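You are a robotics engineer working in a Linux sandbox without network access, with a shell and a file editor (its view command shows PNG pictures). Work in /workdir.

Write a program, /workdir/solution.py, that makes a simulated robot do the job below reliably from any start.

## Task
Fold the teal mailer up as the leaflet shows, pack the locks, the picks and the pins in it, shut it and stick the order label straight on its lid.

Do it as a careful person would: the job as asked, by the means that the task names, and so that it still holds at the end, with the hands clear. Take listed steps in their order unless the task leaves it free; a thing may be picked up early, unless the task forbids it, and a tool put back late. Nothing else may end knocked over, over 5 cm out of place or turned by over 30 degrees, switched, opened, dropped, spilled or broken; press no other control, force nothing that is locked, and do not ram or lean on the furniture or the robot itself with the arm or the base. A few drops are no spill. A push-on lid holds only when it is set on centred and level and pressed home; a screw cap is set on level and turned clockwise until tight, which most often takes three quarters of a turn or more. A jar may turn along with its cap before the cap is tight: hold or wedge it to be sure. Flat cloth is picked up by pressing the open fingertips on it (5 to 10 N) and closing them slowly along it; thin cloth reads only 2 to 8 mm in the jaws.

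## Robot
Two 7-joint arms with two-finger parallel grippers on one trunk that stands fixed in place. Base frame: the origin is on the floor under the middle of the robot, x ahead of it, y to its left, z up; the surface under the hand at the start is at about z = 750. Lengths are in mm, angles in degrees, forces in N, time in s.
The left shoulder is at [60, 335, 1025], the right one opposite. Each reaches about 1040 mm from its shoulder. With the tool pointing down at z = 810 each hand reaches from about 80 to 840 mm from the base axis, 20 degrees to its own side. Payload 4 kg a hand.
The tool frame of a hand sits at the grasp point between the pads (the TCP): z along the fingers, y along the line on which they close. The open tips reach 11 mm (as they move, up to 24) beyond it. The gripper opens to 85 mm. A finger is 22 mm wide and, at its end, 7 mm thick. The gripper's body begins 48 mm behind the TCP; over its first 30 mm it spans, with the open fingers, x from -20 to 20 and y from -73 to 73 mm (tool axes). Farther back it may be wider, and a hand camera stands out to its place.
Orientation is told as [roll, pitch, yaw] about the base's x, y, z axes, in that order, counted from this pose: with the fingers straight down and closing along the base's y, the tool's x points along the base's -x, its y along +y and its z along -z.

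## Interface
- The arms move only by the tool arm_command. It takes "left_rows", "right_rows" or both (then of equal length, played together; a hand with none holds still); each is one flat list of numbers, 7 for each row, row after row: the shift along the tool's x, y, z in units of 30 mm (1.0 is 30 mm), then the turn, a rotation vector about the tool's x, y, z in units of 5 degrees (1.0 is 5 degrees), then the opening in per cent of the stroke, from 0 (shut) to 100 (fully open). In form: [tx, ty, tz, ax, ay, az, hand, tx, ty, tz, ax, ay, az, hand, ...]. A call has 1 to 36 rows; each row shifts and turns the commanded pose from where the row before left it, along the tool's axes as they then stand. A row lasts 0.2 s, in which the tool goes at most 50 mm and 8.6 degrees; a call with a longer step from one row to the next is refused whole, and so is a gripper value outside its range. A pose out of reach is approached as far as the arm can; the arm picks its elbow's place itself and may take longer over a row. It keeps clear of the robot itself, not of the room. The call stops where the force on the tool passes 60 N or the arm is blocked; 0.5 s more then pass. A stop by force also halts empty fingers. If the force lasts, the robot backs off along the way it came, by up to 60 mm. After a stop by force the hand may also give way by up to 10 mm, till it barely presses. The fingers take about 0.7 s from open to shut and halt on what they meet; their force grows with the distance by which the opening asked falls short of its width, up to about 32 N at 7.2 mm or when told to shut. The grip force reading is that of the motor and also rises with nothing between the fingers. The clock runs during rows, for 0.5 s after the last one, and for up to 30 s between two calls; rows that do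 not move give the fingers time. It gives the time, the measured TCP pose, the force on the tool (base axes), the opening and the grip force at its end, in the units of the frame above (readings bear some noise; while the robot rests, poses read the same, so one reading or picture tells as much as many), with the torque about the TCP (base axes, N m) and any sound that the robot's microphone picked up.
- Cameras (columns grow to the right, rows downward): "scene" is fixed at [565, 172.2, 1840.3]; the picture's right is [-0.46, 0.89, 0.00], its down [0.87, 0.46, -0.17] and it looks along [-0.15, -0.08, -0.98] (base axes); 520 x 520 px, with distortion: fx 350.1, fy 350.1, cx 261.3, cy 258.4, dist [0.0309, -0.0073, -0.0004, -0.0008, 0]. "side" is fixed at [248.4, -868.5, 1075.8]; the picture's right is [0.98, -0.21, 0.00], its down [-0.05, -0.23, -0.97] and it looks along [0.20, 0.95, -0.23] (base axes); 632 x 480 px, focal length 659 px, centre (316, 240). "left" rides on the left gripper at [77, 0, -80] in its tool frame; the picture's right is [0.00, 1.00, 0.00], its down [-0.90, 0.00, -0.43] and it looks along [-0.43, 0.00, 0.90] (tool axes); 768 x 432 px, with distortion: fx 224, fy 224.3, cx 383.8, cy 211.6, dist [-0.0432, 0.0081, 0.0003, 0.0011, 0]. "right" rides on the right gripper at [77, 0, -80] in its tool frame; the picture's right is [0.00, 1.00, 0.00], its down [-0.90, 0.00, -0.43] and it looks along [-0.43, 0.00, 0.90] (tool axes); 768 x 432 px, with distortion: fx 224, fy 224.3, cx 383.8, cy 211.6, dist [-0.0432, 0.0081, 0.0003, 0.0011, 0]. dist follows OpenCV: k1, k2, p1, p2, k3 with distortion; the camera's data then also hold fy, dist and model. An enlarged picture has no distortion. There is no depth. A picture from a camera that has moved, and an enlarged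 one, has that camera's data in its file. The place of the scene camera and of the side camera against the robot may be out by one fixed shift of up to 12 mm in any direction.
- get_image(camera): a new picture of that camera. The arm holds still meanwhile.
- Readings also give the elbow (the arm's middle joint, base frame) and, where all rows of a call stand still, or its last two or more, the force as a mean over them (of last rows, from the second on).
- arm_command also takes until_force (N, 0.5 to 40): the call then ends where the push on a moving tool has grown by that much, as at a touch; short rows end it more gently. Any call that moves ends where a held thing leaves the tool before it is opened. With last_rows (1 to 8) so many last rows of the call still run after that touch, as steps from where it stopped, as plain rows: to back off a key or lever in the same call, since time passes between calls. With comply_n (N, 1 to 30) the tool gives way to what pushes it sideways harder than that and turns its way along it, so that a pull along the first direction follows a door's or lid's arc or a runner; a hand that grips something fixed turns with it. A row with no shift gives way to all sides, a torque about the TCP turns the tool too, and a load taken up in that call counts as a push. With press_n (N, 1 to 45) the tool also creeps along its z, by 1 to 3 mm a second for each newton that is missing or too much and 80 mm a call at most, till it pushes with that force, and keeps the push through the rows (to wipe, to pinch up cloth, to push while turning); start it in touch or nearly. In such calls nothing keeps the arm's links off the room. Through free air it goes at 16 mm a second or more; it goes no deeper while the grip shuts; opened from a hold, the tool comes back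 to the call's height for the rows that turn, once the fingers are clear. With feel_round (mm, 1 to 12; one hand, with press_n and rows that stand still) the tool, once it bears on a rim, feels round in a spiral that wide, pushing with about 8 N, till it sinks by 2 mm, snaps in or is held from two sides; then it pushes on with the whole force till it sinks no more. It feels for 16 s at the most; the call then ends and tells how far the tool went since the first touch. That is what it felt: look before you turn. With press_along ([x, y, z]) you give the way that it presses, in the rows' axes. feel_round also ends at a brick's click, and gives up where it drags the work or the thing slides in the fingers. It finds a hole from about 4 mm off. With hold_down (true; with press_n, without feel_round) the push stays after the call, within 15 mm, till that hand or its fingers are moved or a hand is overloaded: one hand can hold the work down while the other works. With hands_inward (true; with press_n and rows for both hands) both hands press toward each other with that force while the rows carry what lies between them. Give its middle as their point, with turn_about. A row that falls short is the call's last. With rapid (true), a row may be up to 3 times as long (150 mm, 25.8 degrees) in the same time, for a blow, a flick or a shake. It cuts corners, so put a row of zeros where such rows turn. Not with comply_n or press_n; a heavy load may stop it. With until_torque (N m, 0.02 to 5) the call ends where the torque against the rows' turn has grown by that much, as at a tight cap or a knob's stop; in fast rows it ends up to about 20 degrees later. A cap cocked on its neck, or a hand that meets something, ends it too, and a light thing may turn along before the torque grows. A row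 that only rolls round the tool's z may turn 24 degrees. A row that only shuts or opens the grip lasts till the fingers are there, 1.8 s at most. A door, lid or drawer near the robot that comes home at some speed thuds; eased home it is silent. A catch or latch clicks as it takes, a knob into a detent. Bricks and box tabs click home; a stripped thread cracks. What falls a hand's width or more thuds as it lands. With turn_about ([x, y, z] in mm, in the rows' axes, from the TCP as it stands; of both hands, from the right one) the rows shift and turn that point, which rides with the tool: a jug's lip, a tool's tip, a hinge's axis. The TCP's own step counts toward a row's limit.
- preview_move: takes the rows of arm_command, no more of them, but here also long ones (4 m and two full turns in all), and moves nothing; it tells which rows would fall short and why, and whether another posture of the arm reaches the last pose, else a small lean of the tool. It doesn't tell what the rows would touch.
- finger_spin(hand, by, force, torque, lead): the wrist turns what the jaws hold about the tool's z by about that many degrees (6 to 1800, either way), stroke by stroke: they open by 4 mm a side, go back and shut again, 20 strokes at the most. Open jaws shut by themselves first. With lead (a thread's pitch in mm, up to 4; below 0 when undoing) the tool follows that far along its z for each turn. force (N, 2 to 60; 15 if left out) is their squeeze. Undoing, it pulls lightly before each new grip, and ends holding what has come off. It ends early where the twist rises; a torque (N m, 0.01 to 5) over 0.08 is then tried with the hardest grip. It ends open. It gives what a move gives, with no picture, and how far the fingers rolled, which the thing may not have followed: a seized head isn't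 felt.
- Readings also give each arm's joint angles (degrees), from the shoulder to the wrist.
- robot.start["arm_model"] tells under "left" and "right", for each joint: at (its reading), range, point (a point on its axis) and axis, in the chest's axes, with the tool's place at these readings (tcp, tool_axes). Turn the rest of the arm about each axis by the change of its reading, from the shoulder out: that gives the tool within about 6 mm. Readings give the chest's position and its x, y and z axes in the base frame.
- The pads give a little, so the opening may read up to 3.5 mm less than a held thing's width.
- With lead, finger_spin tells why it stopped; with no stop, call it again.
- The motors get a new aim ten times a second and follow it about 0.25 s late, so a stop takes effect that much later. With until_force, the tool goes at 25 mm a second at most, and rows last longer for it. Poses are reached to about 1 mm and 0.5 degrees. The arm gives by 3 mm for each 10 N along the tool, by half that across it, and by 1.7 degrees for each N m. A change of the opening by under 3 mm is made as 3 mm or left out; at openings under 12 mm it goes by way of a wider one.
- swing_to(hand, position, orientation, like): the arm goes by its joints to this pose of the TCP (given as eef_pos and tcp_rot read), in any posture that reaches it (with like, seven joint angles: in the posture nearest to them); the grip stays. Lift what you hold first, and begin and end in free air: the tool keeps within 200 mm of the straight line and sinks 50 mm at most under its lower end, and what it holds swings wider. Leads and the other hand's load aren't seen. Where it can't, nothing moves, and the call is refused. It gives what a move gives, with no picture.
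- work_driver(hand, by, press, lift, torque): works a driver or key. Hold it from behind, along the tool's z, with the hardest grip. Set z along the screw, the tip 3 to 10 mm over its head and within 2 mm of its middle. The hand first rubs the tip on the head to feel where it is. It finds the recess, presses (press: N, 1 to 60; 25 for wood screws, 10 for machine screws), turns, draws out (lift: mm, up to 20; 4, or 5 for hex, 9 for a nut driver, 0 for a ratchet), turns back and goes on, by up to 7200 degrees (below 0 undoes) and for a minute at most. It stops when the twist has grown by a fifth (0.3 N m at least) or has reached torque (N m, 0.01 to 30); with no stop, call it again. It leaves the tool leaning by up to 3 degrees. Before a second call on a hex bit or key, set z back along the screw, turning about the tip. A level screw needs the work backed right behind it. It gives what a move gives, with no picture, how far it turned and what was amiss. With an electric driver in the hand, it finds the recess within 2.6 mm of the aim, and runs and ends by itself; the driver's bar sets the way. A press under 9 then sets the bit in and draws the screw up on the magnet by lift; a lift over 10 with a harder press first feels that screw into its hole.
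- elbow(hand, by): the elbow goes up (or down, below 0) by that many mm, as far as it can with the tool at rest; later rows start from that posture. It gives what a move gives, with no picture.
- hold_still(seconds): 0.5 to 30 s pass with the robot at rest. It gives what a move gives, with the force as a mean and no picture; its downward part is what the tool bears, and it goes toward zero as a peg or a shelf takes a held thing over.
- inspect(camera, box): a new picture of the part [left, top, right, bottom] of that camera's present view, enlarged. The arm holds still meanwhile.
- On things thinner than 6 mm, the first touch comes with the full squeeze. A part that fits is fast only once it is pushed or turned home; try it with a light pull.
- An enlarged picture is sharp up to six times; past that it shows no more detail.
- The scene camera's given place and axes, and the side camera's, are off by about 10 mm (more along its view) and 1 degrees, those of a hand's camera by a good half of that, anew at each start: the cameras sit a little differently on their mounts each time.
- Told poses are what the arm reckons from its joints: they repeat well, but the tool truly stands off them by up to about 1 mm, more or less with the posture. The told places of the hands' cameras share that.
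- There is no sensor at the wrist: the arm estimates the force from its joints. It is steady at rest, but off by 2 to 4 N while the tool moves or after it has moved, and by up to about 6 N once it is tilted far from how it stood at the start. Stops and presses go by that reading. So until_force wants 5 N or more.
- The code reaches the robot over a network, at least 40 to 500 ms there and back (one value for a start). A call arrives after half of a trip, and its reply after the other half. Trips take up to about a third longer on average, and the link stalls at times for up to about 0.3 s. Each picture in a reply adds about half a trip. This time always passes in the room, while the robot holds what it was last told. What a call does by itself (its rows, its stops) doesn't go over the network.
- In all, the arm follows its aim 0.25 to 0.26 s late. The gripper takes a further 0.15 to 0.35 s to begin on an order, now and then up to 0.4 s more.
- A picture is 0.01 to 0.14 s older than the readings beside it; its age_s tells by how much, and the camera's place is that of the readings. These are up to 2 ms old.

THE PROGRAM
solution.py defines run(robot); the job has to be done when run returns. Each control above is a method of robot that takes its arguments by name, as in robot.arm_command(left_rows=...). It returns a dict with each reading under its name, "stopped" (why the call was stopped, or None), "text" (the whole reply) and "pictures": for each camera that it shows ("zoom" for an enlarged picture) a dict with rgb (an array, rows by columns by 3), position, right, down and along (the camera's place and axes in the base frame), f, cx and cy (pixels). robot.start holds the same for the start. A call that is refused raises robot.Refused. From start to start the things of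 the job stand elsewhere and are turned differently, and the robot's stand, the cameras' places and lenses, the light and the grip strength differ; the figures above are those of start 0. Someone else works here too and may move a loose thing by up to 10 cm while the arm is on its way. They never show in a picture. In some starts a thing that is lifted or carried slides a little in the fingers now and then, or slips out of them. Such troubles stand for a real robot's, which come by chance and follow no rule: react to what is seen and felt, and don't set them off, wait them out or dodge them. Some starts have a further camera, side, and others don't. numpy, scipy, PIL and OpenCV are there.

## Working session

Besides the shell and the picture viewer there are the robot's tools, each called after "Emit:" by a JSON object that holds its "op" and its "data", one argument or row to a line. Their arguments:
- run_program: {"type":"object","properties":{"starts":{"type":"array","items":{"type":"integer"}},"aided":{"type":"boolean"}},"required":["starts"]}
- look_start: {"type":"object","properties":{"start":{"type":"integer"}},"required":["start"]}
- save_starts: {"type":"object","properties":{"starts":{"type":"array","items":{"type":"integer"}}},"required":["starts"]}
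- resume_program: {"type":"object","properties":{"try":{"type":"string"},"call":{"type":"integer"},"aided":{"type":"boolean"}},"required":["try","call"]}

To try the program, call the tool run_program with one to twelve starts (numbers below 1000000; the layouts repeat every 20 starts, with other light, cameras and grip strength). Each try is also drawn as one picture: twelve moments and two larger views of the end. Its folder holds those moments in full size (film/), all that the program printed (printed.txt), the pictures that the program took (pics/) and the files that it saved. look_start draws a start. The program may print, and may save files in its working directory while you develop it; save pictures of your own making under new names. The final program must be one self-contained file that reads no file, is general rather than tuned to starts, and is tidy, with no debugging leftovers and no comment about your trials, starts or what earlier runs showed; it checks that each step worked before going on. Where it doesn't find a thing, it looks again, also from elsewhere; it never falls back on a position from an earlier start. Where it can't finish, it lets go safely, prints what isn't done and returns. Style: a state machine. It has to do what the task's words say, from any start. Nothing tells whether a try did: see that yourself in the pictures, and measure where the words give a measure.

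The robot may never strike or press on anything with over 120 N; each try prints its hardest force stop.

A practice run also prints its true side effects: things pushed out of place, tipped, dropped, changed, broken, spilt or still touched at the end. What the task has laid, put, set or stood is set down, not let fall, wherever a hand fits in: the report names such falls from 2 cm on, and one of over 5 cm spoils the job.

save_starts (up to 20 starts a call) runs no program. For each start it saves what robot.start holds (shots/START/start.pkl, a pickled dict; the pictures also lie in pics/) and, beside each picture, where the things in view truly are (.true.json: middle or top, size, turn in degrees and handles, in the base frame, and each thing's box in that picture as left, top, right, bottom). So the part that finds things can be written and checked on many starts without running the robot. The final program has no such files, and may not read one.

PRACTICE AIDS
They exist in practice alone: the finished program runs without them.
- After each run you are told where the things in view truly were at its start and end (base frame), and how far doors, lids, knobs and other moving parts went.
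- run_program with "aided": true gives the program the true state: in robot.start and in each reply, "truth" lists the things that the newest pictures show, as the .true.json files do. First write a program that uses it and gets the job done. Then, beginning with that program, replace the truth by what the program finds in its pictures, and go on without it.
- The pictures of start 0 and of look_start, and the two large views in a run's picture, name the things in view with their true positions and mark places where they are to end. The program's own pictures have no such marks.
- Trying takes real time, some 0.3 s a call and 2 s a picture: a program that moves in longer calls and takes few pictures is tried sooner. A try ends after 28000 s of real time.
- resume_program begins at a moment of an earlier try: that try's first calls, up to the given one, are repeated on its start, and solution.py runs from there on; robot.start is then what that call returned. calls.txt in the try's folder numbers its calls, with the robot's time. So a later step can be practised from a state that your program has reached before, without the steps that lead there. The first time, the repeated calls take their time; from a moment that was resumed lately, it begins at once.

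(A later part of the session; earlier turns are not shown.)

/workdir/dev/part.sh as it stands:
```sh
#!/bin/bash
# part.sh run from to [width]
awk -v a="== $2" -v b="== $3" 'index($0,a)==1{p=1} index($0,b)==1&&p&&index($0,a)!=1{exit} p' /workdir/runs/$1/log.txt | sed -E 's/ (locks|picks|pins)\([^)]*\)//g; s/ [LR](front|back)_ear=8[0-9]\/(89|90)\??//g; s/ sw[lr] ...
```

Emit:
{"op": "run_program", "data": {
  "starts": [1004,1001,1000,1008,1002,1012,1013,1014],
  "aided": true
}}

```text
start 1004: the program ran to its end; ended at 538 s after 205 calls; force stops 0; side effects: none; picture: runs/089_start1004/film.png
truly, at the start (base frame, mm): teal mailer middle [489.0, 36.0, 751.0], turned -99.0 degrees; locks middle [543.0, 450.0, 767.0], turned -12.0 degrees; teal mailer inside top [493.0, 35.0, 753.0], turned -99.0 degrees; picks middle [507.0, 315.0, 767.0], turned -10.0 degrees; pins middle [525.0, 383.0, 767.0], turned -19.0 degrees; order label middle [478.0, -306.0, 825.0], turned -90.0 degrees; goods board middle [525.0, 383.0, 754.0], turned -15.0 degrees; teal mailer right outer wall middle [471.0, -79.0, 751.0], turned to -0.0 degrees (shut 90.0, open 0.0); teal mailer right wall top middle [467.0, -109.0, 751.0], turned to -0.0 degrees (shut 90.0, open 0.0); teal mailer right inner wall middle [462.0, -139.0, 751.0], turned to -0.0 degrees (shut 90.0, open 0.0); teal mailer right front ear middle [396.0, -58.0, 751.0], turned to -0.0 degrees (shut 90.0, open 0.0); teal mailer right back ear middle [549.0, -82.0, 751.0], turned to 0.0 degrees (shut 90.0, open 0.0); teal mailer front wall middle [412.0, 48.0, 751.0], turned to 0.0 degrees (shut 90.0, open 0.0); label cassette middle [720.0, 370.0, 774.0], turned -90.0 degrees; teal mailer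 left inner wall middle [517.0, 211.0, 751.0], turned to -0.0 degrees (shut 90.0, open 0.0); teal mailer back wall middle [568.0, 24.0, 751.0], turned to -0.0 degrees (shut 90.0, open 0.0)
truly, at the end (base frame, mm): teal mailer middle [417.0, 20.0, 751.0], turned -92.0 degrees; locks middle [543.0, 450.0, 767.0], turned -12.0 degrees; teal mailer inside top [421.0, 20.0, 753.0], turned -92.0 degrees; picks middle [507.0, 315.0, 767.0], turned -10.0 degrees; pins middle [525.0, 383.0, 767.0], turned -19.0 degrees; order label middle [478.0, -306.0, 825.0], turned -90.0 degrees; teal mailer right wall top middle [414.0, -65.0, 806.0], turned to 93.5 degrees (shut 90.0, open 0.0); teal mailer left wall top middle [419.0, 106.0, 806.0], turned to 94.2 degrees (shut 90.0, open 0.0); teal mailer right lid wing middle [490.0, -79.0, 851.0], turned to 1.3 degrees (shut 90.0, open 0.0); teal mailer left lid wing middle [496.0, 115.0, 851.0], turned to -0.3 degrees (shut 90.0, open 0.0); teal mailer right front ear middle [385.0, -64.0, 778.0], turned to 89.4 degrees (shut 90.0, open 0.0); teal mailer right outer wall middle [414.0, -68.0, 779.0], turned to 89.5 degrees (shut 90.0, open 0.0); teal mailer left front ear middle [389.0, 106.0, 778.0], turned to 89.4 degrees (shut 90.0, open 0.0); teal mailer left outer wall middle [419.0, 109.0, 779.0], turned to 89.5 degrees (shut 90.0, open 0.0); teal mailer right inner wall middle [414.0, -61.0, 779.0], turned to 85.8 degrees (shut 90.0, open 0.0); teal mailer left inner wall middle [419.0, 102.0, 779.0], turned to 85.1 degrees (shut 90.0, open 0.0)
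truly, parts that move: teal mailer right outer wall turns from 90 (shut) to 0 (open) degrees: -0 at the start, -0 to 90 on the way, 89.5 at the end; teal mailer right wall top turns from 90 (shut) to 0 (open) degrees: -0 at the start, -0.5 to 95.1 on the way, 93.5 at the end; teal mailer right inner wall turns from 90 (shut) to 0 (open) degrees: -0 at the start, -0 to 108.3 on the way, 85.8 at the end; teal mailer right front ear turns from 90 (shut) to 0 (open) degrees: -0 at the start, -53.3 to 151.4 on the way, 89.4 at the end; teal mailer right back ear turns from 90 (shut) to 0 (open) degrees: 0 at the start, -1.2 to 153.5 on the way, 89.5 at the end; teal mailer front wall turns from 90 (shut) to 0 (open) degrees: 0 at the start, -0.1 to 153.3 on the way, 88.7 at the end; teal mailer left inner wall turns from 90 (shut) to 0 (open) degrees: -0 at the start, -0 to 105.7 on the way, 85.1 at the end; teal mailer back wall turns from 90 (shut) to 0 (open) degrees: -0 at the start, -0 to 137.9 on the way, 88.1 at the end

start 1001: the program ran to its end; ended at 523 s after 199 calls; force stops 0; side effects: none; picture: runs/089_start1001/film.png
truly, at the start (base frame, mm): teal mailer middle [371.0, -109.0, 751.0], turned -66.0 degrees; locks middle [349.0, 187.0, 767.0], turned 176.0 degrees; teal mailer inside top [375.0, -107.0, 753.0], turned -66.0 degrees; picks middle [366.0, 326.0, 767.0], turned 178.0 degrees; pins middle [358.0, 256.0, 767.0], turned 169.0 degrees; order label middle [390.0, -450.0, 825.0], turned -90.0 degrees; teal mailer right back ear middle [486.0, -175.0, 751.0], turned to 0.0 degrees (shut 90.0, open 0.0); teal mailer right lid wing middle [554.0, -133.0, 751.0], turned to 0.0 degrees (shut 90.0, open 0.0); teal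 mailer right outer wall middle [419.0, -215.0, 751.0], turned to -0.0 degrees (shut 90.0, open 0.0); teal mailer right wall top middle [431.0, -243.0, 751.0], turned to -0.0 degrees (shut 90.0, open 0.0); teal mailer right inner wall middle [443.0, -270.0, 751.0], turned to -0.0 degrees (shut 90.0, open 0.0); teal mailer back wall middle [444.0, -76.0, 751.0], turned to -0.0 degrees (shut 90.0, open 0.0); teal mailer lid middle [514.0, -45.0, 751.0], turned to -0.0 degrees (shut 90.0, open 0.0); teal mailer right front ear middle [344.0, -238.0, 751.0], turned to -0.0 degrees (shut 90.0, open 0.0); teal mailer tuck flap middle [582.0, -15.0, 751.0], turned to -0.0 degrees (shut 90.0, open 0.0); goods board middle [358.0, 256.0, 754.0], turned 173.0 degrees
truly, at the end (base frame, mm): teal mailer middle [372.0, -126.0, 751.0], turned -90.0 degrees; locks middle [349.0, 187.0, 767.0], turned 176.0 degrees; teal mailer inside top [376.0, -126.0, 753.0], turned -90.0 degrees; picks middle [366.0, 326.0, 767.0], turned 178.0 degrees; pins middle [358.0, 256.0, 767.0], turned 169.0 degrees; order label middle [390.0, -450.0, 825.0], turned -90.0 degrees; teal mailer left wall top middle [372.0, -41.0, 806.0], turned to 94.7 degrees (shut 90.0, open 0.0); teal mailer right wall top middle [372.0, -212.0, 807.0], turned to 86.3 degrees (shut 90.0, open 0.0); teal mailer right lid wing middle [447.0, -224.0, 851.0], turned to 0.2 degrees (shut 90.0, open 0.0); teal mailer left lid wing middle [448.0, -30.0, 851.0], turned to -0.4 degrees (shut 90.0, open 0.0); teal mailer left front ear middle [343.0, -41.0, 778.0], turned to 89.4 degrees (shut 90.0, open 0.0); teal mailer right front ear middle [342.0, -211.0, 778.0], turned to 89.4 degrees (shut 90.0, open 0.0); teal mailer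 left outer wall middle [372.0, -38.0, 779.0], turned to 89.5 degrees (shut 90.0, open 0.0); teal mailer right outer wall middle [372.0, -215.0, 779.0], turned to 89.5 degrees (shut 90.0, open 0.0); teal mailer right inner wall middle [372.0, -208.0, 780.0], turned to 93.0 degrees (shut 90.0, open 0.0); teal mailer left inner wall middle [372.0, -45.0, 779.0], turned to 84.5 degrees (shut 90.0, open 0.0)
truly, parts that move: teal mailer right back ear turns from 90 (shut) to 0 (open) degrees: 0 at the start, -1.3 to 152.3 on the way, 89.5 at the end; teal mailer right lid wing turns from 90 (shut) to 0 (open) degrees: 0 at the start, -0.2 to 0.3 on the way, 0.2 at the end; teal mailer right outer wall turns from 90 (shut) to 0 (open) degrees: -0 at the start, -0 to 89.9 on the way, 89.5 at the end; teal mailer right wall top turns from 90 (shut) to 0 (open) degrees: -0 at the start, -0 to 88 on the way, 86.3 at the end; teal mailer right inner wall turns from 90 (shut) to 0 (open) degrees: -0 at the start, -0.9 to 108.4 on the way, 93 at the end; teal mailer back wall turns from 90 (shut) to 0 (open) degrees: -0 at the start, -0 to 136.7 on the way, 88.1 at the end; teal mailer lid turns from 90 (shut) to 0 (open) degrees: -0 at the start, -75.4 to 95.8 on the way, -27.4 at the end; teal mailer right front ear turns from 90 (shut) to 0 (open) degrees: -0 at the start, -52.4 to 152.5 on the way, 89.4 at the end

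start 1000: the program ran to its end; ended at 473 s after 189 calls; force stops 0; side effects: none; picture: runs/089_start1000/film.png
truly, at the start (base frame, mm): teal mailer middle [387.0, 94.0, 751.0], turned -90.0 degrees; locks middle [470.0, 456.0, 767.0], turned -99.0 degrees; teal mailer inside top [391.0, 94.0, 753.0], turned -90.0 degrees; picks middle [333.0, 484.0, 767.0], turned -97.0 degrees; pins middle [401.0, 470.0, 767.0], turned -106.0 degrees; order label middle [396.0, -253.0, 825.0], turned -89.0 degrees; teal mailer right outer wall middle [387.0, -22.0, 751.0], turned to -0.0 degrees (shut 90.0, open 0.0); teal mailer right wall top middle [387.0, -53.0, 751.0], turned to -0.0 degrees (shut 90.0, open 0.0); teal mailer right front ear middle [310.0, -13.0, 751.0], turned to -0.0 degrees (shut 90.0, open 0.0); teal mailer right back ear middle [465.0, -13.0, 751.0], turned to 0.0 degrees (shut 90.0, open 0.0); teal mailer right inner wall middle [387.0, -83.0, 751.0], turned to -0.0 degrees (shut 90.0, open 0.0); teal mailer front wall middle [308.0, 94.0, 751.0], turned to 0.0 degrees (shut 90.0, open 0.0); teal mailer back wall middle [466.0, 94.0, 751.0], turned to -0.0 degrees (shut 90.0, open 0.0); goods board middle [401.0, 470.0, 754.0], turned -102.0 degrees; teal mailer right lid wing middle [544.0, -3.0, 751.0], turned to 0.0 degrees (shut 90.0, open 0.0); teal mailer lid middle [544.0, 94.0, 751.0], turned to -0.0 degrees (shut 90.0, open 0.0)
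truly, at the end (base frame, mm): teal mailer middle [376.0, 75.0, 752.0], turned -90.0 degrees; locks middle [470.0, 456.0, 767.0], turned -99.0 degrees; teal mailer inside top [380.0, 75.0, 753.0], turned -90.0 degrees; picks middle [333.0, 484.0, 767.0], turned -97.0 degrees; pins middle [401.0, 470.0, 767.0], turned -106.0 degrees; order label middle [396.0, -253.0, 825.0], turned -89.0 degrees; teal mailer right wall top middle [376.0, -11.0, 806.0], turned to 93.5 degrees (shut 90.0, open 0.0); teal mailer left wall top middle [376.0, 160.0, 806.0], turned to 94.9 degrees (shut 90.0, open 0.0); teal mailer left lid wing middle [451.0, 172.0, 852.0], turned to -0.3 degrees (shut 90.0, open 0.0); teal mailer right lid wing middle [451.0, -22.0, 852.0], turned to 0.4 degrees (shut 90.0, open 0.0); teal mailer right front ear middle [347.0, -11.0, 778.0], turned to 89.4 degrees (shut 90.0, open 0.0); teal mailer left front ear middle [346.0, 160.0, 778.0], turned to 89.4 degrees (shut 90.0, open 0.0); teal mailer right outer wall middle [376.0, -14.0, 779.0], turned to 89.5 degrees (shut 90.0, open 0.0); teal mailer left outer wall middle [376.0, 163.0, 779.0], turned to 89.5 degrees (shut 90.0, open 0.0); teal mailer right inner wall middle [376.0, -7.0, 779.0], turned to 85.7 degrees (shut 90.0, open 0.0); teal mailer left inner wall middle [376.0, 156.0, 779.0], turned to 84.3 degrees (shut 90.0, open 0.0)
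truly, parts that move: teal mailer right outer wall turns from 90 (shut) to 0 (open) degrees: -0 at the start, -0 to 90.3 on the way, 89.5 at the end; teal mailer right wall top turns from 90 (shut) to 0 (open) degrees: -0 at the start, -0 to 94.9 on the way, 93.5 at the end; teal mailer right front ear turns from 90 (shut) to 0 (open) degrees: -0 at the start, -53 to 152 on the way, 89.4 at the end; teal mailer right back ear turns from 90 (shut) to 0 (open) degrees: 0 at the start, -0.9 to 153.4 on the way, 89.4 at the end; teal mailer right inner wall turns from 90 (shut) to 0 (open) degrees: -0 at the start, -0 to 104.9 on the way, 85.7 at the end; teal mailer front wall turns from 90 (shut) to 0 (open) degrees: 0 at the start, 0 to 153.2 on the way, 88.7 at the end; teal mailer back wall turns from 90 (shut) to 0 (open) degrees: -0 at the start, -0 to 134.9 on the way, 88.1 at the end; teal mailer right lid wing turns from 90 (shut) to 0 (open) degrees: 0 at the start, -0.4 to 0.5 on the way, 0.4 at the end

start 1008: the program ran to its end; ended at 513 s after 216 calls; force stops 0; side effects: none; picture: runs/089_start1008/film.png
truly, at the start (base frame, mm): teal mailer middle [350.0, 48.0, 751.0], turned -76.0 degrees; locks middle [464.0, 429.0, 767.0], turned -106.0 degrees; teal mailer inside top [354.0, 49.0, 753.0], turned -76.0 degrees; picks middle [331.0, 474.0, 767.0], turned -104.0 degrees; pins middle [397.0, 452.0, 767.0], turned -113.0 degrees; order label middle [383.0, -260.0, 825.0], turned -90.0 degrees; teal mailer back wall middle [427.0, 68.0, 751.0], turned to -0.0 degrees (shut 90.0, open 0.0); parcel middle [592.0, 620.0, 785.0], turned -90.0 degrees; teal mailer right outer wall middle [379.0, -64.0, 751.0], turned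 to -0.0 degrees (shut 90.0, open 0.0); teal mailer front wall middle [274.0, 28.0, 751.0], turned to -0.0 degrees (shut 90.0, open 0.0); teal mailer right back ear middle [452.0, -37.0, 751.0], turned to 0.0 degrees (shut 90.0, open 0.0); teal mailer right wall top middle [386.0, -94.0, 751.0], turned to -0.0 degrees (shut 90.0, open 0.0); teal mailer right front ear middle [301.0, -75.0, 751.0], turned to -0.0 degrees (shut 90.0, open 0.0); teal mailer lid middle [502.0, 87.0, 751.0], turned to -0.0 degrees (shut 90.0, open 0.0); teal mailer left outer wall middle [321.0, 160.0, 751.0], turned to -0.0 degrees (shut 90.0, open 0.0); teal mailer left back ear middle [399.0, 171.0, 751.0], turned to 0.0 degrees (shut 90.0, open 0.0)
truly, at the end (base frame, mm): teal mailer middle [343.0, 64.0, 752.0], turned -87.0 degrees; locks middle [464.0, 429.0, 767.0], turned -106.0 degrees; teal mailer inside top [347.0, 64.0, 753.0], turned -87.0 degrees; picks middle [331.0, 474.0, 767.0], turned -104.0 degrees; pins middle [397.0, 452.0, 767.0], turned -113.0 degrees; order label middle [383.0, -260.0, 825.0], turned -90.0 degrees; teal mailer right wall top middle [347.0, -21.0, 806.0], turned to 91.7 degrees (shut 90.0, open 0.0); teal mailer left wall top middle [339.0, 149.0, 806.0], turned to 94.9 degrees (shut 90.0, open 0.0); teal mailer left lid wing middle [416.0, 164.0, 851.0], turned to -0.4 degrees (shut 90.0, open 0.0); teal mailer right lid wing middle [424.0, -30.0, 851.0], turned to 1.3 degrees (shut 90.0, open 0.0); teal mailer right front ear middle [318.0, -23.0, 778.0], turned to 89.4 degrees (shut 90.0, open 0.0); teal mailer right outer wall middle [347.0, -25.0, 779.0], turned to 89.5 degrees (shut 90.0, open 0.0); teal mailer left front ear middle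 [310.0, 147.0, 778.0], turned to 89.4 degrees (shut 90.0, open 0.0); teal mailer left outer wall middle [339.0, 152.0, 779.0], turned to 89.5 degrees (shut 90.0, open 0.0); teal mailer right inner wall middle [347.0, -18.0, 780.0], turned to 87.6 degrees (shut 90.0, open 0.0); teal mailer left inner wall middle [340.0, 145.0, 779.0], turned to 84.3 degrees (shut 90.0, open 0.0)
truly, parts that move: teal mailer back wall turns from 90 (shut) to 0 (open) degrees: -0 at the start, -0 to 137.9 on the way, 88.2 at the end; teal mailer right outer wall turns from 90 (shut) to 0 (open) degrees: -0 at the start, -0 to 90.4 on the way, 89.5 at the end; teal mailer front wall turns from 90 (shut) to 0 (open) degrees: -0 at the start, -0 to 154.1 on the way, 88.7 at the end; teal mailer right back ear turns from 90 (shut) to 0 (open) degrees: 0 at the start, -1.2 to 153.7 on the way, 89.5 at the end; teal mailer right wall top turns from 90 (shut) to 0 (open) degrees: -0 at the start, -0.3 to 94.6 on the way, 91.7 at the end; teal mailer right front ear turns from 90 (shut) to 0 (open) degrees: -0 at the start, -56.1 to 151.9 on the way, 89.4 at the end; teal mailer lid turns from 90 (shut) to 0 (open) degrees: -0 at the start, -76.3 to 94.3 on the way, -28.8 at the end; teal mailer left outer wall turns from 90 (shut) to 0 (open) degrees: -0 at the start, -0 to 90 on the way, 89.5 at the end

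start 1002: the program ran to its end; ended at 512 s after 209 calls; force stops 0; side effects: none; picture: runs/089_start1002/film.png
truly, at the start (base frame, mm): teal mailer middle [320.0, -35.0, 751.0], turned -117.0 degrees; locks middle [351.0, 356.0, 767.0], turned -8.0 degrees; teal mailer inside top [324.0, -37.0, 753.0], turned -117.0 degrees; picks middle [325.0, 218.0, 767.0], turned -6.0 degrees; pins middle [338.0, 287.0, 767.0], turned -15.0 degrees; order label middle [341.0, -412.0, 825.0], turned -90.0 degrees; label cassette middle [570.0, 270.0, 774.0], turned -90.0 degrees; pencil middle [590.0, 197.0, 753.0], turned -90.0 degrees; teal mailer lid middle [460.0, -105.0, 751.0], turned to -0.0 degrees (shut 90.0, open 0.0); pencil middle [590.0, 173.0, 753.0], turned -90.0 degrees; teal mailer back wall middle [391.0, -71.0, 751.0], turned to -0.0 degrees (shut 90.0, open 0.0); pencil middle [590.0, 149.0, 753.0], turned -90.0 degrees; teal mailer left lid wing middle [504.0, -19.0, 751.0], turned to 0.0 degrees (shut 90.0, open 0.0); teal mailer tuck flap middle [526.0, -138.0, 751.0], turned to -0.0 degrees (shut 90.0, open 0.0); teal mailer left inner wall middle [399.0, 123.0, 751.0], turned to -0.0 degrees (shut 90.0, open 0.0); pencil middle [590.0, 125.0, 753.0], turned -90.0 degrees
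truly, at the end (base frame, mm): teal mailer middle [323.0, -83.0, 751.0], turned -94.0 degrees; locks middle [351.0, 356.0, 767.0], turned -8.0 degrees; teal mailer inside top [327.0, -84.0, 753.0], turned -94.0 degrees; picks middle [325.0, 218.0, 767.0], turned -6.0 degrees; pins middle [338.0, 287.0, 767.0], turned -15.0 degrees; order label middle [341.0, -412.0, 825.0], turned -90.0 degrees; teal mailer right wall top middle [317.0, -168.0, 806.0], turned to 93.4 degrees (shut 90.0, open 0.0); teal mailer left wall top middle [329.0, 2.0, 806.0], turned to 94.7 degrees (shut 90.0, open 0.0); teal mailer right lid wing middle [393.0, -185.0, 851.0], turned to 0.8 degrees (shut 90.0, open 0.0); teal mailer left front ear middle [299.0, 4.0, 778.0], turned to 89.4 degrees (shut 90.0, open 0.0); teal mailer right outer wall middle [317.0, -172.0, 779.0], turned to 89.5 degrees (shut 90.0, open 0.0); teal mailer left lid wing middle [407.0, 8.0, 850.0], turned to -0.5 degrees (shut 90.0, open 0.0); teal mailer right front ear middle [287.0, -166.0, 778.0], turned to 89.4 degrees (shut 90.0, open 0.0); teal mailer left outer wall middle [329.0, 5.0, 779.0], turned to 89.5 degrees (shut 90.0, open 0.0); teal mailer right inner wall middle [317.0, -165.0, 779.0], turned to 85.9 degrees (shut 90.0, open 0.0); teal mailer left inner wall middle [329.0, -2.0, 779.0], turned to 84.6 degrees (shut 90.0, open 0.0)
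truly, parts that move: teal mailer lid turns from 90 (shut) to 0 (open) degrees: -0 at the start, -77.2 to 96.2 on the way, -29 at the end; teal mailer back wall turns from 90 (shut) to 0 (open) degrees: -0 at the start, -0 to 138.1 on the way, 88.1 at the end; teal mailer left lid wing turns from 90 (shut) to 0 (open) degrees: 0 at the start, -0.5 to 14.4 on the way, -0.5 at the end; teal mailer tuck flap turns from 90 (shut) to 0 (open) degrees: -0 at the start, -0 to -0 on the way, -0 at the end; teal mailer left inner wall turns from 90 (shut) to 0 (open) degrees: -0 at the start, -0 to 100.6 on the way, 84.6 at the end; teal mailer left back ear turns from 90 (shut) to 0 (open) degrees: 0 at the start, -5.1 to 150.7 on the way, 89.5 at the end; teal mailer right lid wing turns from 90 (shut) to 0 (open) degrees: 0 at the start, 0 to 5.3 on the way, 0.8 at the end; teal mailer left wall top turns from 90 (shut) to 0 (open) degrees: -0 at the start, -0.8 to 98.4 on the way, 94.7 at the end

start 1012: the program ran to its end; ended at 478 s after 200 calls; force stops 0; side effects: none; picture: runs/089_start1012/film.png
truly, at the start (base frame, mm): teal mailer middle [515.0, 42.0, 751.0], turned -109.0 degrees; locks middle [601.0, 411.0, 767.0], turned -55.0 degrees; teal mailer inside top [519.0, 40.0, 753.0], turned -109.0 degrees; picks middle [482.0, 336.0, 767.0], turned -53.0 degrees; pins middle [541.0, 374.0, 767.0], turned -62.0 degrees; order label middle [541.0, -304.0, 825.0], turned -90.0 degrees; goods board middle [541.0, 374.0, 754.0], turned -58.0 degrees; teal mailer right front ear middle [406.0, -34.0, 751.0], turned to -0.0 degrees (shut 90.0, open 0.0); teal mailer right outer wall middle [477.0, -68.0, 751.0], turned to -0.0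 degrees (shut 90.0, open 0.0); teal mailer front wall middle [441.0, 68.0, 751.0], turned to 0.0 degrees (shut 90.0, open 0.0); teal mailer right wall top middle [466.0, -97.0, 751.0], turned to -0.0 degrees (shut 90.0, open 0.0); teal mailer right inner wall middle [456.0, -125.0, 751.0], turned to -0.0 degrees (shut 90.0, open 0.0); teal mailer left inner wall middle [574.0, 208.0, 751.0], turned to -0.0 degrees (shut 90.0, open 0.0); teal mailer left front ear middle [478.0, 169.0, 751.0], turned to -0.0 degrees (shut 90.0, open 0.0); teal mailer right back ear middle [553.0, -86.0, 751.0], turned to 0.0 degrees (shut 90.0, open 0.0); teal mailer left wall top middle [564.0, 180.0, 751.0], turned to -0.0 degrees (shut 90.0, open 0.0)
truly, at the end (base frame, mm): teal mailer middle [467.0, 21.0, 751.0], turned -88.0 degrees; locks middle [601.0, 411.0, 767.0], turned -55.0 degrees; teal mailer inside top [471.0, 21.0, 753.0], turned -88.0 degrees; picks middle [482.0, 336.0, 767.0], turned -53.0 degrees; pins middle [541.0, 374.0, 767.0], turned -62.0 degrees; order label middle [541.0, -304.0, 825.0], turned -90.0 degrees; teal mailer left wall top middle [464.0, 106.0, 806.0], turned to 94.4 degrees (shut 90.0, open 0.0); teal mailer right wall top middle [470.0, -64.0, 806.0], turned to 93.1 degrees (shut 90.0, open 0.0); teal mailer left lid wing middle [539.0, 121.0, 852.0], turned to 2.6 degrees (shut 90.0, open 0.0); teal mailer right lid wing middle [547.0, -73.0, 851.0], turned to -0.1 degrees (shut 90.0, open 0.0); teal mailer right front ear middle [441.0, -65.0, 778.0], turned to 89.4 degrees (shut 90.0, open 0.0); teal mailer left front ear middle [435.0, 105.0, 778.0], turned to 89.4 degrees (shut 90.0, open 0.0); teal mailer left outer wall middle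 [464.0, 110.0, 779.0], turned to 89.5 degrees (shut 90.0, open 0.0); teal mailer right outer wall middle [471.0, -67.0, 779.0], turned to 89.5 degrees (shut 90.0, open 0.0); teal mailer left inner wall middle [464.0, 103.0, 779.0], turned to 84.8 degrees (shut 90.0, open 0.0); teal mailer right inner wall middle [470.0, -60.0, 779.0], turned to 86.1 degrees (shut 90.0, open 0.0)
truly, parts that move: teal mailer right front ear turns from 90 (shut) to 0 (open) degrees: -0 at the start, -59.4 to 152.4 on the way, 89.4 at the end; teal mailer right outer wall turns from 90 (shut) to 0 (open) degrees: -0 at the start, -0 to 90.4 on the way, 89.5 at the end; teal mailer front wall turns from 90 (shut) to 0 (open) degrees: 0 at the start, -0.2 to 155.2 on the way, 88.7 at the end; teal mailer right wall top turns from 90 (shut) to 0 (open) degrees: -0 at the start, -3.3 to 95.1 on the way, 93.1 at the end; teal mailer right inner wall turns from 90 (shut) to 0 (open) degrees: -0 at the start, -0 to 110.1 on the way, 86.1 at the end; teal mailer left inner wall turns from 90 (shut) to 0 (open) degrees: -0 at the start, -0 to 101.4 on the way, 84.8 at the end; teal mailer left front ear turns from 90 (shut) to 0 (open) degrees: -0 at the start, -59.4 to 150.3 on the way, 89.4 at the end; teal mailer right back ear turns from 90 (shut) to 0 (open) degrees: 0 at the start, -1.4 to 151.7 on the way, 89.5 at the end

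start 1013: the program ran to its end; ended at 522 s after 195 calls; force stops 0; side effects: none; picture: runs/089_start1013/film.png
truly, at the start (base frame, mm): teal mailer middle [528.0, 44.0, 751.0], turned -114.0 degrees; locks middle [555.0, 316.0, 767.0], turned 171.0 degrees; teal mailer inside top [532.0, 42.0, 753.0], turned -114.0 degrees; picks middle [585.0, 453.0, 767.0], turned 173.0 degrees; pins middle [570.0, 384.0, 767.0], turned 164.0 degrees; order label middle [540.0, -350.0, 825.0], turned -90.0 degrees; goods board middle [570.0, 384.0, 754.0], turned 168.0 degrees; teal mailer right back ear middle [555.0, -86.0, 751.0], turned to 0.0 degrees (shut 90.0, open 0.0); teal mailer right wall top middle [468.0, -90.0, 751.0], turned to -0.0 degrees (shut 90.0, open 0.0); teal mailer right outer wall middle [480.0, -62.0, 751.0], turned to -0.0 degrees (shut 90.0, open 0.0); teal mailer right inner wall middle [455.0, -118.0, 751.0], turned to -0.0 degrees (shut 90.0, open 0.0); teal mailer right lid wing middle [631.0, -109.0, 751.0], turned to 0.0 degrees (shut 90.0, open 0.0); teal mailer back wall middle [600.0, 11.0, 751.0], turned to -0.0 degrees (shut 90.0, open 0.0); teal mailer right front ear middle [413.0, -22.0, 751.0], turned to -0.0 degrees (shut 90.0, open 0.0); teal mailer lid middle [671.0, -20.0, 751.0], turned to -0.0 degrees (shut 90.0, open 0.0); teal mailer front wall middle [456.0, 76.0, 751.0], turned to 0.0 degrees (shut 90.0, open 0.0)
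truly, at the end (base frame, mm): teal mailer middle [476.0, -24.0, 751.0], turned -93.0 degrees; locks middle [555.0, 316.0, 767.0], turned 171.0 degrees; teal mailer inside top [480.0, -24.0, 753.0], turned -93.0 degrees; picks middle [585.0, 453.0, 767.0], turned 173.0 degrees; pins middle [570.0, 384.0, 767.0], turned 164.0 degrees; order label middle [540.0, -350.0, 825.0], turned -90.0 degrees; teal mailer left wall top middle [480.0, 61.0, 806.0], turned to 94.2 degrees (shut 90.0, open 0.0); teal mailer right wall top middle [471.0, -109.0, 806.0], turned to 93.4 degrees (shut 90.0, open 0.0); teal mailer right lid wing middle [547.0, -125.0, 851.0], turned to 0.3 degrees (shut 90.0, open 0.0); teal mailer left lid wing middle [558.0, 68.0, 851.0], turned to -0.6 degrees (shut 90.0, open 0.0); teal mailer left front ear middle [451.0, 62.0, 778.0], turned to 89.4 degrees (shut 90.0, open 0.0); teal mailer left outer wall middle [480.0, 64.0, 779.0], turned to 89.5 degrees (shut 90.0, open 0.0); teal mailer right outer wall middle [471.0, -113.0, 779.0], turned to 89.5 degrees (shut 90.0, open 0.0); teal mailer right front ear middle [442.0, -108.0, 778.0], turned to 89.4 degrees (shut 90.0, open 0.0); teal mailer left inner wall middle [480.0, 57.0, 779.0], turned to 85.1 degrees (shut 90.0, open 0.0); teal mailer right inner wall middle [471.0, -106.0, 779.0], turned to 85.8 degrees (shut 90.0, open 0.0)
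truly, parts that move: teal mailer right back ear turns from 90 (shut) to 0 (open) degrees: 0 at the start, -1.4 to 155.1 on the way, 89.5 at the end; teal mailer right wall top turns from 90 (shut) to 0 (open) degrees: -0 at the start, -3.3 to 94.9 on the way, 93.4 at the end; teal mailer right outer wall turns from 90 (shut) to 0 (open) degrees: -0 at the start, -0 to 90.2 on the way, 89.5 at the end; teal mailer right inner wall turns from 90 (shut) to 0 (open) degrees: -0 at the start, -0 to 104.2 on the way, 85.8 at the end; teal mailer right lid wing turns from 90 (shut) to 0 (open) degrees: 0 at the start, -0.1 to 0.3 on the way, 0.3 at the end; teal mailer back wall turns from 90 (shut) to 0 (open) degrees: -0 at the start, -0 to 135.6 on the way, 88.1 at the end; teal mailer right front ear turns from 90 (shut) to 0 (open) degrees: -0 at the start, -57.8 to 151.2 on the way, 89.4 at the end; teal mailer lid turns from 90 (shut) to 0 (open) degrees: -0 at the start, -74.6 to 95.3 on the way, -28.2 at the end

start 1014: the program ran to its end; ended at 537 s after 195 calls; force stops 0; side effects: none; picture: runs/089_start1014/film.png
truly, at the start (base frame, mm): teal mailer middle [404.0, 34.0, 751.0], turned -76.0 degrees; locks middle [521.0, 345.0, 767.0], turned -95.0 degrees; teal mailer inside top [408.0, 35.0, 753.0], turned -76.0 degrees; picks middle [382.0, 365.0, 767.0], turned -93.0 degrees; pins middle [451.0, 355.0, 767.0], turned -102.0 degrees; order label middle [439.0, -307.0, 825.0], turned -91.0 degrees; goods board middle [451.0, 355.0, 754.0], turned -98.0 degrees; label cassette middle [670.0, 370.0, 774.0], turned -90.0 degrees; parcel middle [642.0, 570.0, 785.0], turned -90.0 degrees; pencil middle [690.0, 297.0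, 753.0], turned -90.0 degrees; pencil middle [690.0, 273.0, 753.0], turned -90.0 degrees; teal mailer right front ear middle [356.0, -89.0, 751.0], turned to -0.0 degrees (shut 90.0, open 0.0); teal mailer right outer wall middle [433.0, -79.0, 751.0], turned to -0.0 degrees (shut 90.0, open 0.0); teal mailer front wall middle [328.0, 14.0, 751.0], turned to 0.0 degrees (shut 90.0, open 0.0); pencil middle [690.0, 249.0, 753.0], turned -90.0 degrees; teal mailer right wall top middle [441.0, -109.0, 751.0], turned to -0.0 degrees (shut 90.0, open 0.0)
truly, at the end (base frame, mm): teal mailer middle [422.0, 14.0, 751.0], turned -91.0 degrees; locks middle [521.0, 345.0, 767.0], turned -95.0 degrees; teal mailer inside top [426.0, 14.0, 753.0], turned -91.0 degrees; picks middle [382.0, 365.0, 767.0], turned -93.0 degrees; pins middle [451.0, 355.0, 767.0], turned -102.0 degrees; order label middle [439.0, -307.0, 825.0], turned -91.0 degrees; teal mailer left wall top middle [423.0, 99.0, 806.0], turned to 94.8 degrees (shut 90.0, open 0.0); teal mailer right wall top middle [421.0, -71.0, 806.0], turned to 93.3 degrees (shut 90.0, open 0.0); teal mailer right lid wing middle [498.0, -84.0, 851.0], turned to 0.3 degrees (shut 90.0, open 0.0); teal mailer left lid wing middle [500.0, 110.0, 851.0], turned to -0.6 degrees (shut 90.0, open 0.0); teal mailer left front ear middle [394.0, 99.0, 778.0], turned to 89.4 degrees (shut 90.0, open 0.0); teal mailer right front ear middle [392.0, -71.0, 778.0], turned to 89.4 degrees (shut 90.0, open 0.0); teal mailer left outer wall middle [423.0, 102.0, 779.0], turned to 89.5 degrees (shut 90.0, open 0.0); teal mailer right outer wall middle [421.0, -75.0, 779.0], turned to 89.5 degrees (shut 90.0, open 0.0); teal mailer left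 inner wall middle [423.0, 95.0, 779.0], turned to 84.5 degrees (shut 90.0, open 0.0); teal mailer right inner wall middle [421.0, -68.0, 779.0], turned to 85.9 degrees (shut 90.0, open 0.0)
truly, parts that move: teal mailer right front ear turns from 90 (shut) to 0 (open) degrees: -0 at the start, -58.4 to 149.3 on the way, 89.4 at the end; teal mailer right outer wall turns from 90 (shut) to 0 (open) degrees: -0 at the start, -0 to 89.9 on the way, 89.5 at the end; teal mailer front wall turns from 90 (shut) to 0 (open) degrees: 0 at the start, 0 to 154.8 on the way, 88.7 at the end; teal mailer right wall top turns from 90 (shut) to 0 (open) degrees: -0 at the start, -0 to 94.9 on the way, 93.3 at the end; teal mailer right inner wall turns from 90 (shut) to 0 (open) degrees: -0 at the start, -0.5 to 109 on the way, 85.9 at the end; teal mailer right back ear turns from 90 (shut) to 0 (open) degrees: 0 at the start, -1.4 to 155.2 on the way, 89.5 at the end; teal mailer back wall turns from 90 (shut) to 0 (open) degrees: -0 at the start, -0 to 135.5 on the way, 88.1 at the end; teal mailer left back ear turns from 90 (shut) to 0 (open) degrees: 0 at the start, -1.5 to 151.6 on the way, 89.5 at the end
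```

```bash
cd /workdir; sed -n 150,215p runs/088_start1004/calls.txt | awk '{printf "%s:%s:%s  ", $1,$2,substr($4,1,4)} END{print ""}'; ls runs/088_start1004/pics | grep png | tr '\n' ' '; echo; bash dev/part.sh 089_start1004 "raise the right side" "pack the locks" 200
```

```text
150:400.7:arm_  151:402.1:arm_  152:406.4:arm_  153:408.4:arm_  154:411.0:arm_  155:412.5:arm_  156:416.2:arm_  157:417.4:arm_  158:419.7:arm_  159:422.3:arm_  160:424.6:arm_  161:429.1:arm_  162:429.4:get_  163:434.1:arm_  164:436.5:arm_  165:440.9:arm_  166:443.7:hold  167:446.6:arm_  168:448.4:arm_  169:449.6:arm_  170:455.7:arm_  171:457.4:arm_  172:459.4:arm_  173:461.1:arm_  174:463.9:arm_  175:466.1:arm_  176:467.4:arm_  177:470.6:arm_  178:472.6:elbo  179:477.2:arm_  180:477.5:get_  181:477.9:get_  182:481.1:hold  183:482.3:arm_  184:483.6:arm_  185:485.4:arm_  186:485.7:get_  187:486.2:get_  188:494.5:arm_  189:496.3:arm_  190:498.5:arm_  191:501.4:arm_  192:502.6:arm_  193:506.1:arm_  194:507.6:arm_  195:509.4:arm_  196:512.2:arm_  197:516.6:arm_  198:517.7:arm_  199:520.3:arm_  200:524.4:arm_  201:527.1:hold  202:530.0:arm_  203:532.0:arm_  204:533.2:arm_  205:539.6:arm_  206:541.4:arm_  207:544.0:arm_  208:545.8:arm_  209:548.6:arm_  210:550.8:arm_  211:552.0:arm_  212:555.0:arm_  213:559.7:arm_  214:560.0:get_  215:560.5:get_  
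000_left.png 000_right.png 000_scene.png 000_side.png 004_left.png 005_right.png 008_left.png 009_right.png 012_left.png 013_right.png 016_right.png 018_right.png 021_left.png 022_right.png 031_left.png 032_right.png 040_left.png 042_right.png 049_left.png 050_right.png 058_left.png 060_right.png 080_left.png 081_right.png 099_left.png 115_right.png 123_right.png 126_left.png 127_right.png 140_right.png 152_left.png 161_left.png 177_left.png 186_right.png 202_right.png 221_left.png 222_right.png 228_left.png 229_right.png 258_left.png 259_right.png 264_left.png 266_right.png 295_left.png 296_right.png 301_left.png 302_right.png 332_left.png 333_right.png 
== raise the right side #139 t=376 try 0 real=845
#140 grip_lid l[-155 150 115] | 
#141 grip_lid l[-77 119 83] | 
#142 grip_lid l[-66 53 112] op2.9 | box(2,0,6;0) tilt5 front=89 lid=2
#143 grip_lid l[-67 52 103] F(6 1 3) op2.9 | box(1,0,1;0) front=84
#144 keep_lid l[-68 83 91] F(0 -1 17) op3.2 | back=88 lid=-40
#145 let_go r[56 -56 110] | 
#146 observe r[165 -37 150] | 
  SEEN mailer 0.92 0.4s err(0.1,-0.9;-0.4) Ltop=18/0 Linner=14/28
#148 raise_side r[221 -26 14] | 
#149 sound r[221 -25 -0] F(1 -2 16) | 
#150 lift_edge l[-68 84 91] F(-5 -2 16) op3.2 r[214 -25 -0] F(7 -1 6) | 
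#151 lift_edge l[-68 84 91] F(-5 -2 16) op3.2 r[214 -25 -0] F(9 -1 6) | 
#152 lift_edge l[-68 85 91] F(-5 -2 16) op3.2 r[195 -25 37] F(5 -0 3) | Rinner=34 Rtop=16
#153 lift_edge l[-68 85 91] F(3 -2 14) op3.2 r[225 -25 3] | Rinner=13 Rtop=2
#154 raise_side r[153 -25 41] | Rinner=80 Router=9 Rtop=16 box(-1,-2,2;0)
#155 raise_side r[205 -25 79] | Rinner=38 Rtop=4
#156 raise_side r[174 -12 80] op64.8/0N | Router=1
#157 raise_side r[175 -12 24] op64.8/0N | 
#158 raise_side r[149 -12 25] op2.9 | Rinner=74 Router=4 Rtop=12
#159 raise_side r[88 -12 81] op3.2 | Rfront_ear=90 Rinner=1 Router=90 Rtop=-0
#160 raise_side r[124 -12 114] | Rfront_ear=87 Rinner=26 Router=42 Rtop=4 lid=-38
#161 observe r[165 -37 149] | 
  SEEN mailer 0.83 0.5s err(1.8,0.3;0.5) Ltop=18/0 Linner=14/28 Rtop=14/4 Rinner=11/26
== roll the right side #162 t=431 try 0 real=1002
#163 iron_side r[190 -12 54] | 
#164 iron_side r[97 -12 67] | Rinner=28 Router=87
#165 iron_side r[84 -13 57] F(-0 -1 31) | Rtop=90
#166 iron_side wait | Rtop=92
#167 iron_side r[150 -12 119] | Rtop=51
#168 roll_side r[195 -12 110] | 
#169 roll_side r[185 -12 59] | Router=50 back=85
#170 roll_side r[82 -12 13] op16.7/5N | Rfront_ear=89 Rinner=94 Router=89 Rtop=76
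#171 lock_side r[86 -12 13] op9.2/5N | Rinner=108 Rtop=72
#172 lock_side r[86 -14 2] F(-1 1 12) op9.2/5N | Rinner=99 Rtop=82 front=88 !heard: click
#173 lock_side r[85 -12 2] | 
#174 lock_side r[85 -12 63] | 
#175 lock_side r[85 -14 57] F(-0 -3 36) | Rinner=84 Rtop=95
#176 lock_side r[85 -12 88] | 
#177 let_go l[-146 108 82] | box(1,-2,2;1) lid=-28
#179 observe l[-162 -44 148] r[165 -35 148] | 
  SEEN mailer 0.82 0.9s err(0.1,-0.9;0.6) Ltop=18/0 Linner=14/28 Rtop=90/95 Rinner=90/84
== roll the left side #181 t=479 try 0 real=1108
#182 pinch r[85 -11 86] | 
#183 pinch r[85 -12 26] | 
#184 pinch r[85 -12 26] F(0 0 6) op9.5 | 
#185 observe l[-163 -45 149] | back=88
  SEEN mailer 0.68 0.4s err(0.7,-0.7;-0.3) lid=-33/-28? Louter=37/41? Ltop=18/0 Linner=15/28 Rtop=90/95 Rinner=90/86
#187 iron_side l[-189 -12 53] | 
#188 iron_side l[-96 -12 66] | Linner=32 Louter=86
#189 iron_side l[-82 -11 56] F(0 -1 32) | Ltop=98
#190 iron_side wait | Linner=29
#191 iron_side l[-148 -11 118] | Ltop=56
#192 roll_side l[-194 -12 109] | 
#193 roll_side l[-184 -12 59] | Louter=49
#194 roll_side l[-81 -12 12] op17.6/8N | Linner=92 Louter=89 Ltop=77
#195 lock_side l[-86 -12 12] op9.2/5N | Lfront_ear=90 Linner=106 Ltop=74
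#196 lock_side l[-86 -13 2] F(1 -0 17) op9.2/6N | Linner=98 Ltop=82 !heard: click
#197 lock_side l[-86 -12 1] F(-1 -2 5) op39.2/0N | 
#198 lock_side l[-84 -12 63] | 
#199 lock_side l[-83 -12 57] F(3 -3 35) | Linner=85 Ltop=95
#200 lock_side l[-85 -12 86] | 
#201 let_go r[85 -12 87] | 
#202 observe l[-162 -44 147] r[166 -34 149] | 
#203 observe l[-164 -45 150] | 
  SEEN mailer 0.77 0.6s err(1.3,-1.6;-0.3) Ltop=90/94 Linner=90/85 Rinner=90/86
```

```bash
cd /workdir && python3 - <<'E'
from PIL import Image
fs=['202_right','222_right','221_left','259_right']
W=Image.new('RGB',(1536,864))
for i,f in enumerate(fs):
    im=Image.open(f'runs/088_start1004/pics/{f}.png').convert('RGB').crop((192,20,576,236)).resize((768,432),Image.LANCZOS)
    W.paste(im,((i%2)*768,(i//2)*432))
W=W.point(lambda v:min(255,int(255*(v/255)**0.7)))
W.save('/tmp/a.png')
E
ls runs/088_start1004/pics | grep -v png | head -5; cat runs/088_start1004/pics/202_right.json | head -c 600
```

```text
000_left.json
000_right.json
000_scene.json
000_side.json
004_left.json
{"position": [383.7, -134.6, 1020.0], "right": [1.0, 0.001, -0.0027], "down": [0.0005, -0.9866, -0.1634], "along": [-0.0028, 0.1634, -0.9866], "f": 224.0, "cx": 383.8, "cy": 211.6, "fy": 224.3, "dist": [-0.0432, 0.0081, 0.0003, 0.0011, 0], "model": "radial", "age_s": 0.05}
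```

View /tmp/a.png

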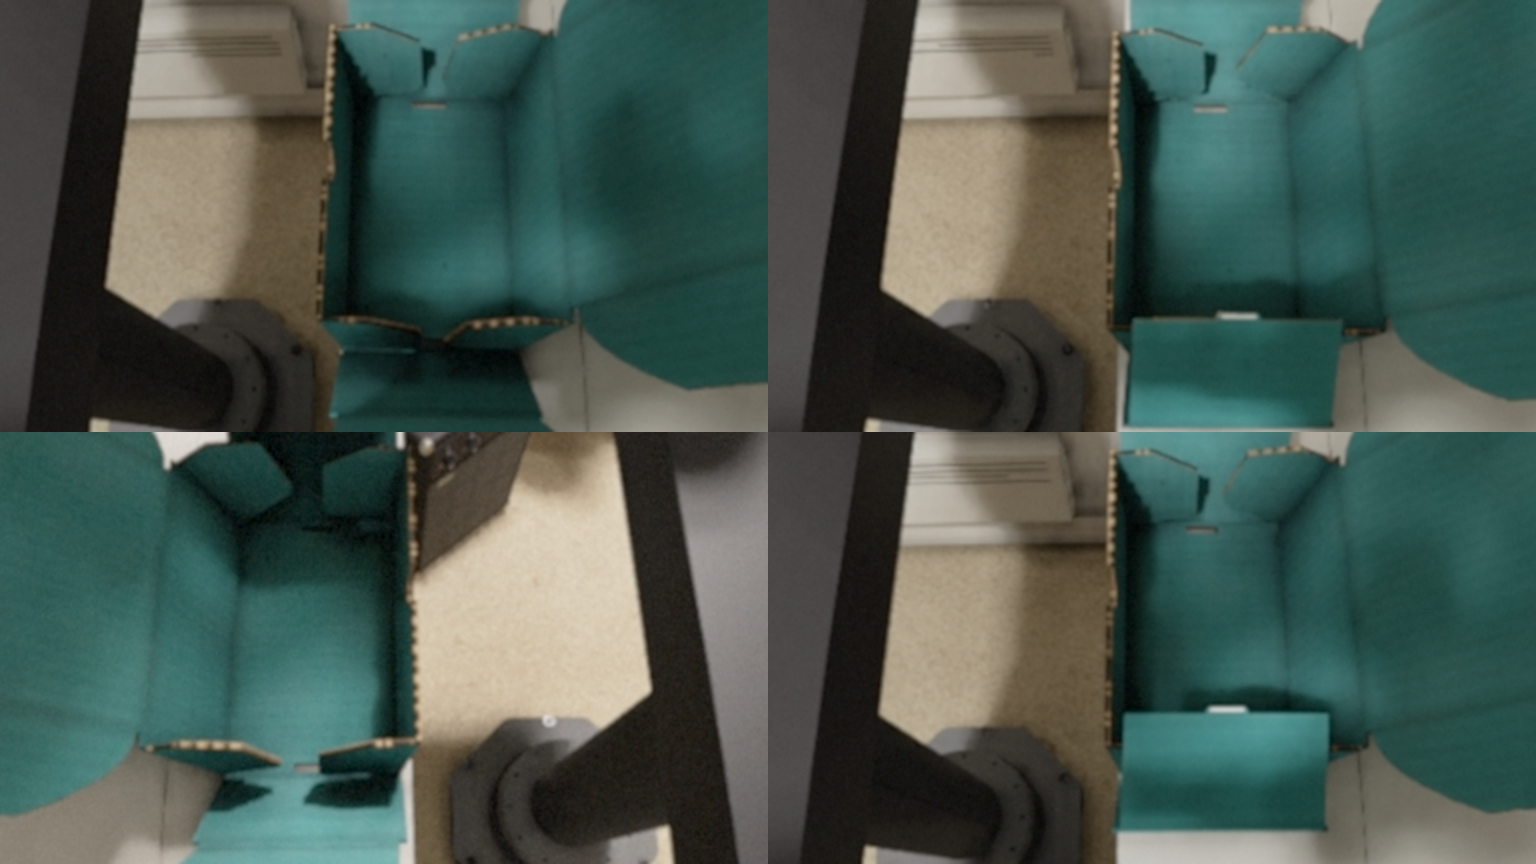

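```bash
cd /workdir && cat dev/x_steps.py; for s in 1001 1000 1008; do echo == $s; awk 'NR>=135 && NR<=215 {printf "%s%s ", ($4=="arm_command"?"":$1":"), ($4=="arm_command"?".":substr($4,1,3))} END{print ""}' runs/088_start$s/calls.txt; ls runs/089_start$s | grep snap | tr '\n' ' '; echo; grep '^== ro' runs/089_start$s/log.txt; done; cat runs/088_start1000/printed.txt
```

```text
_mv=Job.move
def _move(self,routes,step=MAX_SHIFT):
    if step==3 and _sys._getframe(1).f_code.co_name=='iron_side':
        for side,route in routes.items():
            for aim in route: _mv(self,{side:[aim]},step)
    else: _mv(self,routes,step)
Job.move=_move
== 1001
. . . . . . 141:get . . . . . . . . 150:elb . . . . . 156:get . 158:elb . . 161:hol . . . . . . . . . . . . 174:get 175:get 176:hol . . . 180:get 181:get . . . . . . . . . . . . 194:hol . . . . . . . . . . . . . 208:get 209:get . 211:elb . . . 215:get 
snap000.pkl snap012.pkl snap016.pkl snap036.pkl snap051.pkl snap064.pkl snap076.pkl snap083.pkl snap098.pkl snap110.pkl snap117.pkl snap133.pkl snap156.pkl snap175.pkl snap199.pkl 
== roll the right side #156 t=418 try 0 real=941
== roll the left side #175 t=464 try 0 real=1048
== 1000
. . . . . . . 142:elb . . . . . 148:get . . . 152:hol . . . . . . . . . . . . 165:get 166:get . . . . 171:get . . . 175:hol . . . 179:get 180:get . . . . 185:get . . . 189:hol . . . . . . . . . . . . 202:elb . 204:get 205:get . 207:get . 209:get . 211:get . . . . 
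snap000.pkl snap012.pkl snap016.pkl snap029.pkl snap044.pkl snap057.pkl snap069.pkl snap077.pkl snap091.pkl snap103.pkl snap110.pkl snap124.pkl snap147.pkl snap166.pkl snap189.pkl 
== roll the right side #147 t=375 try 0 real=879
== roll the left side #166 t=419 try 0 real=985
== 1008
. . . . . . . . . 144:get . . . . . . . 152:get . . . . . . . . 161:elb . . . . . 167:get . . . 171:hol . . . . . . . . . . . . . 185:get 186:get . . . . 191:get . . . 195:hol . . . . . . . . . 205:hol . . . 209:get 210:get . . . . 215:get 
snap000.pkl snap013.pkl snap017.pkl snap055.pkl snap070.pkl snap083.pkl snap095.pkl snap102.pkl snap117.pkl snap129.pkl snap136.pkl snap150.pkl snap174.pkl snap192.pkl snap216.pkl 
== roll the right side #174 t=418 try 0 real=942
== roll the left side #192 t=460 try 0 real=1041
Setback in 'roll the left side': stopped in row 16 (left hand): the force on the tool passed its limit at 60 N (the readings are from after the stop); the commanded pose is now the measured one
The mailer is folded, packed, shut and labelled.
```

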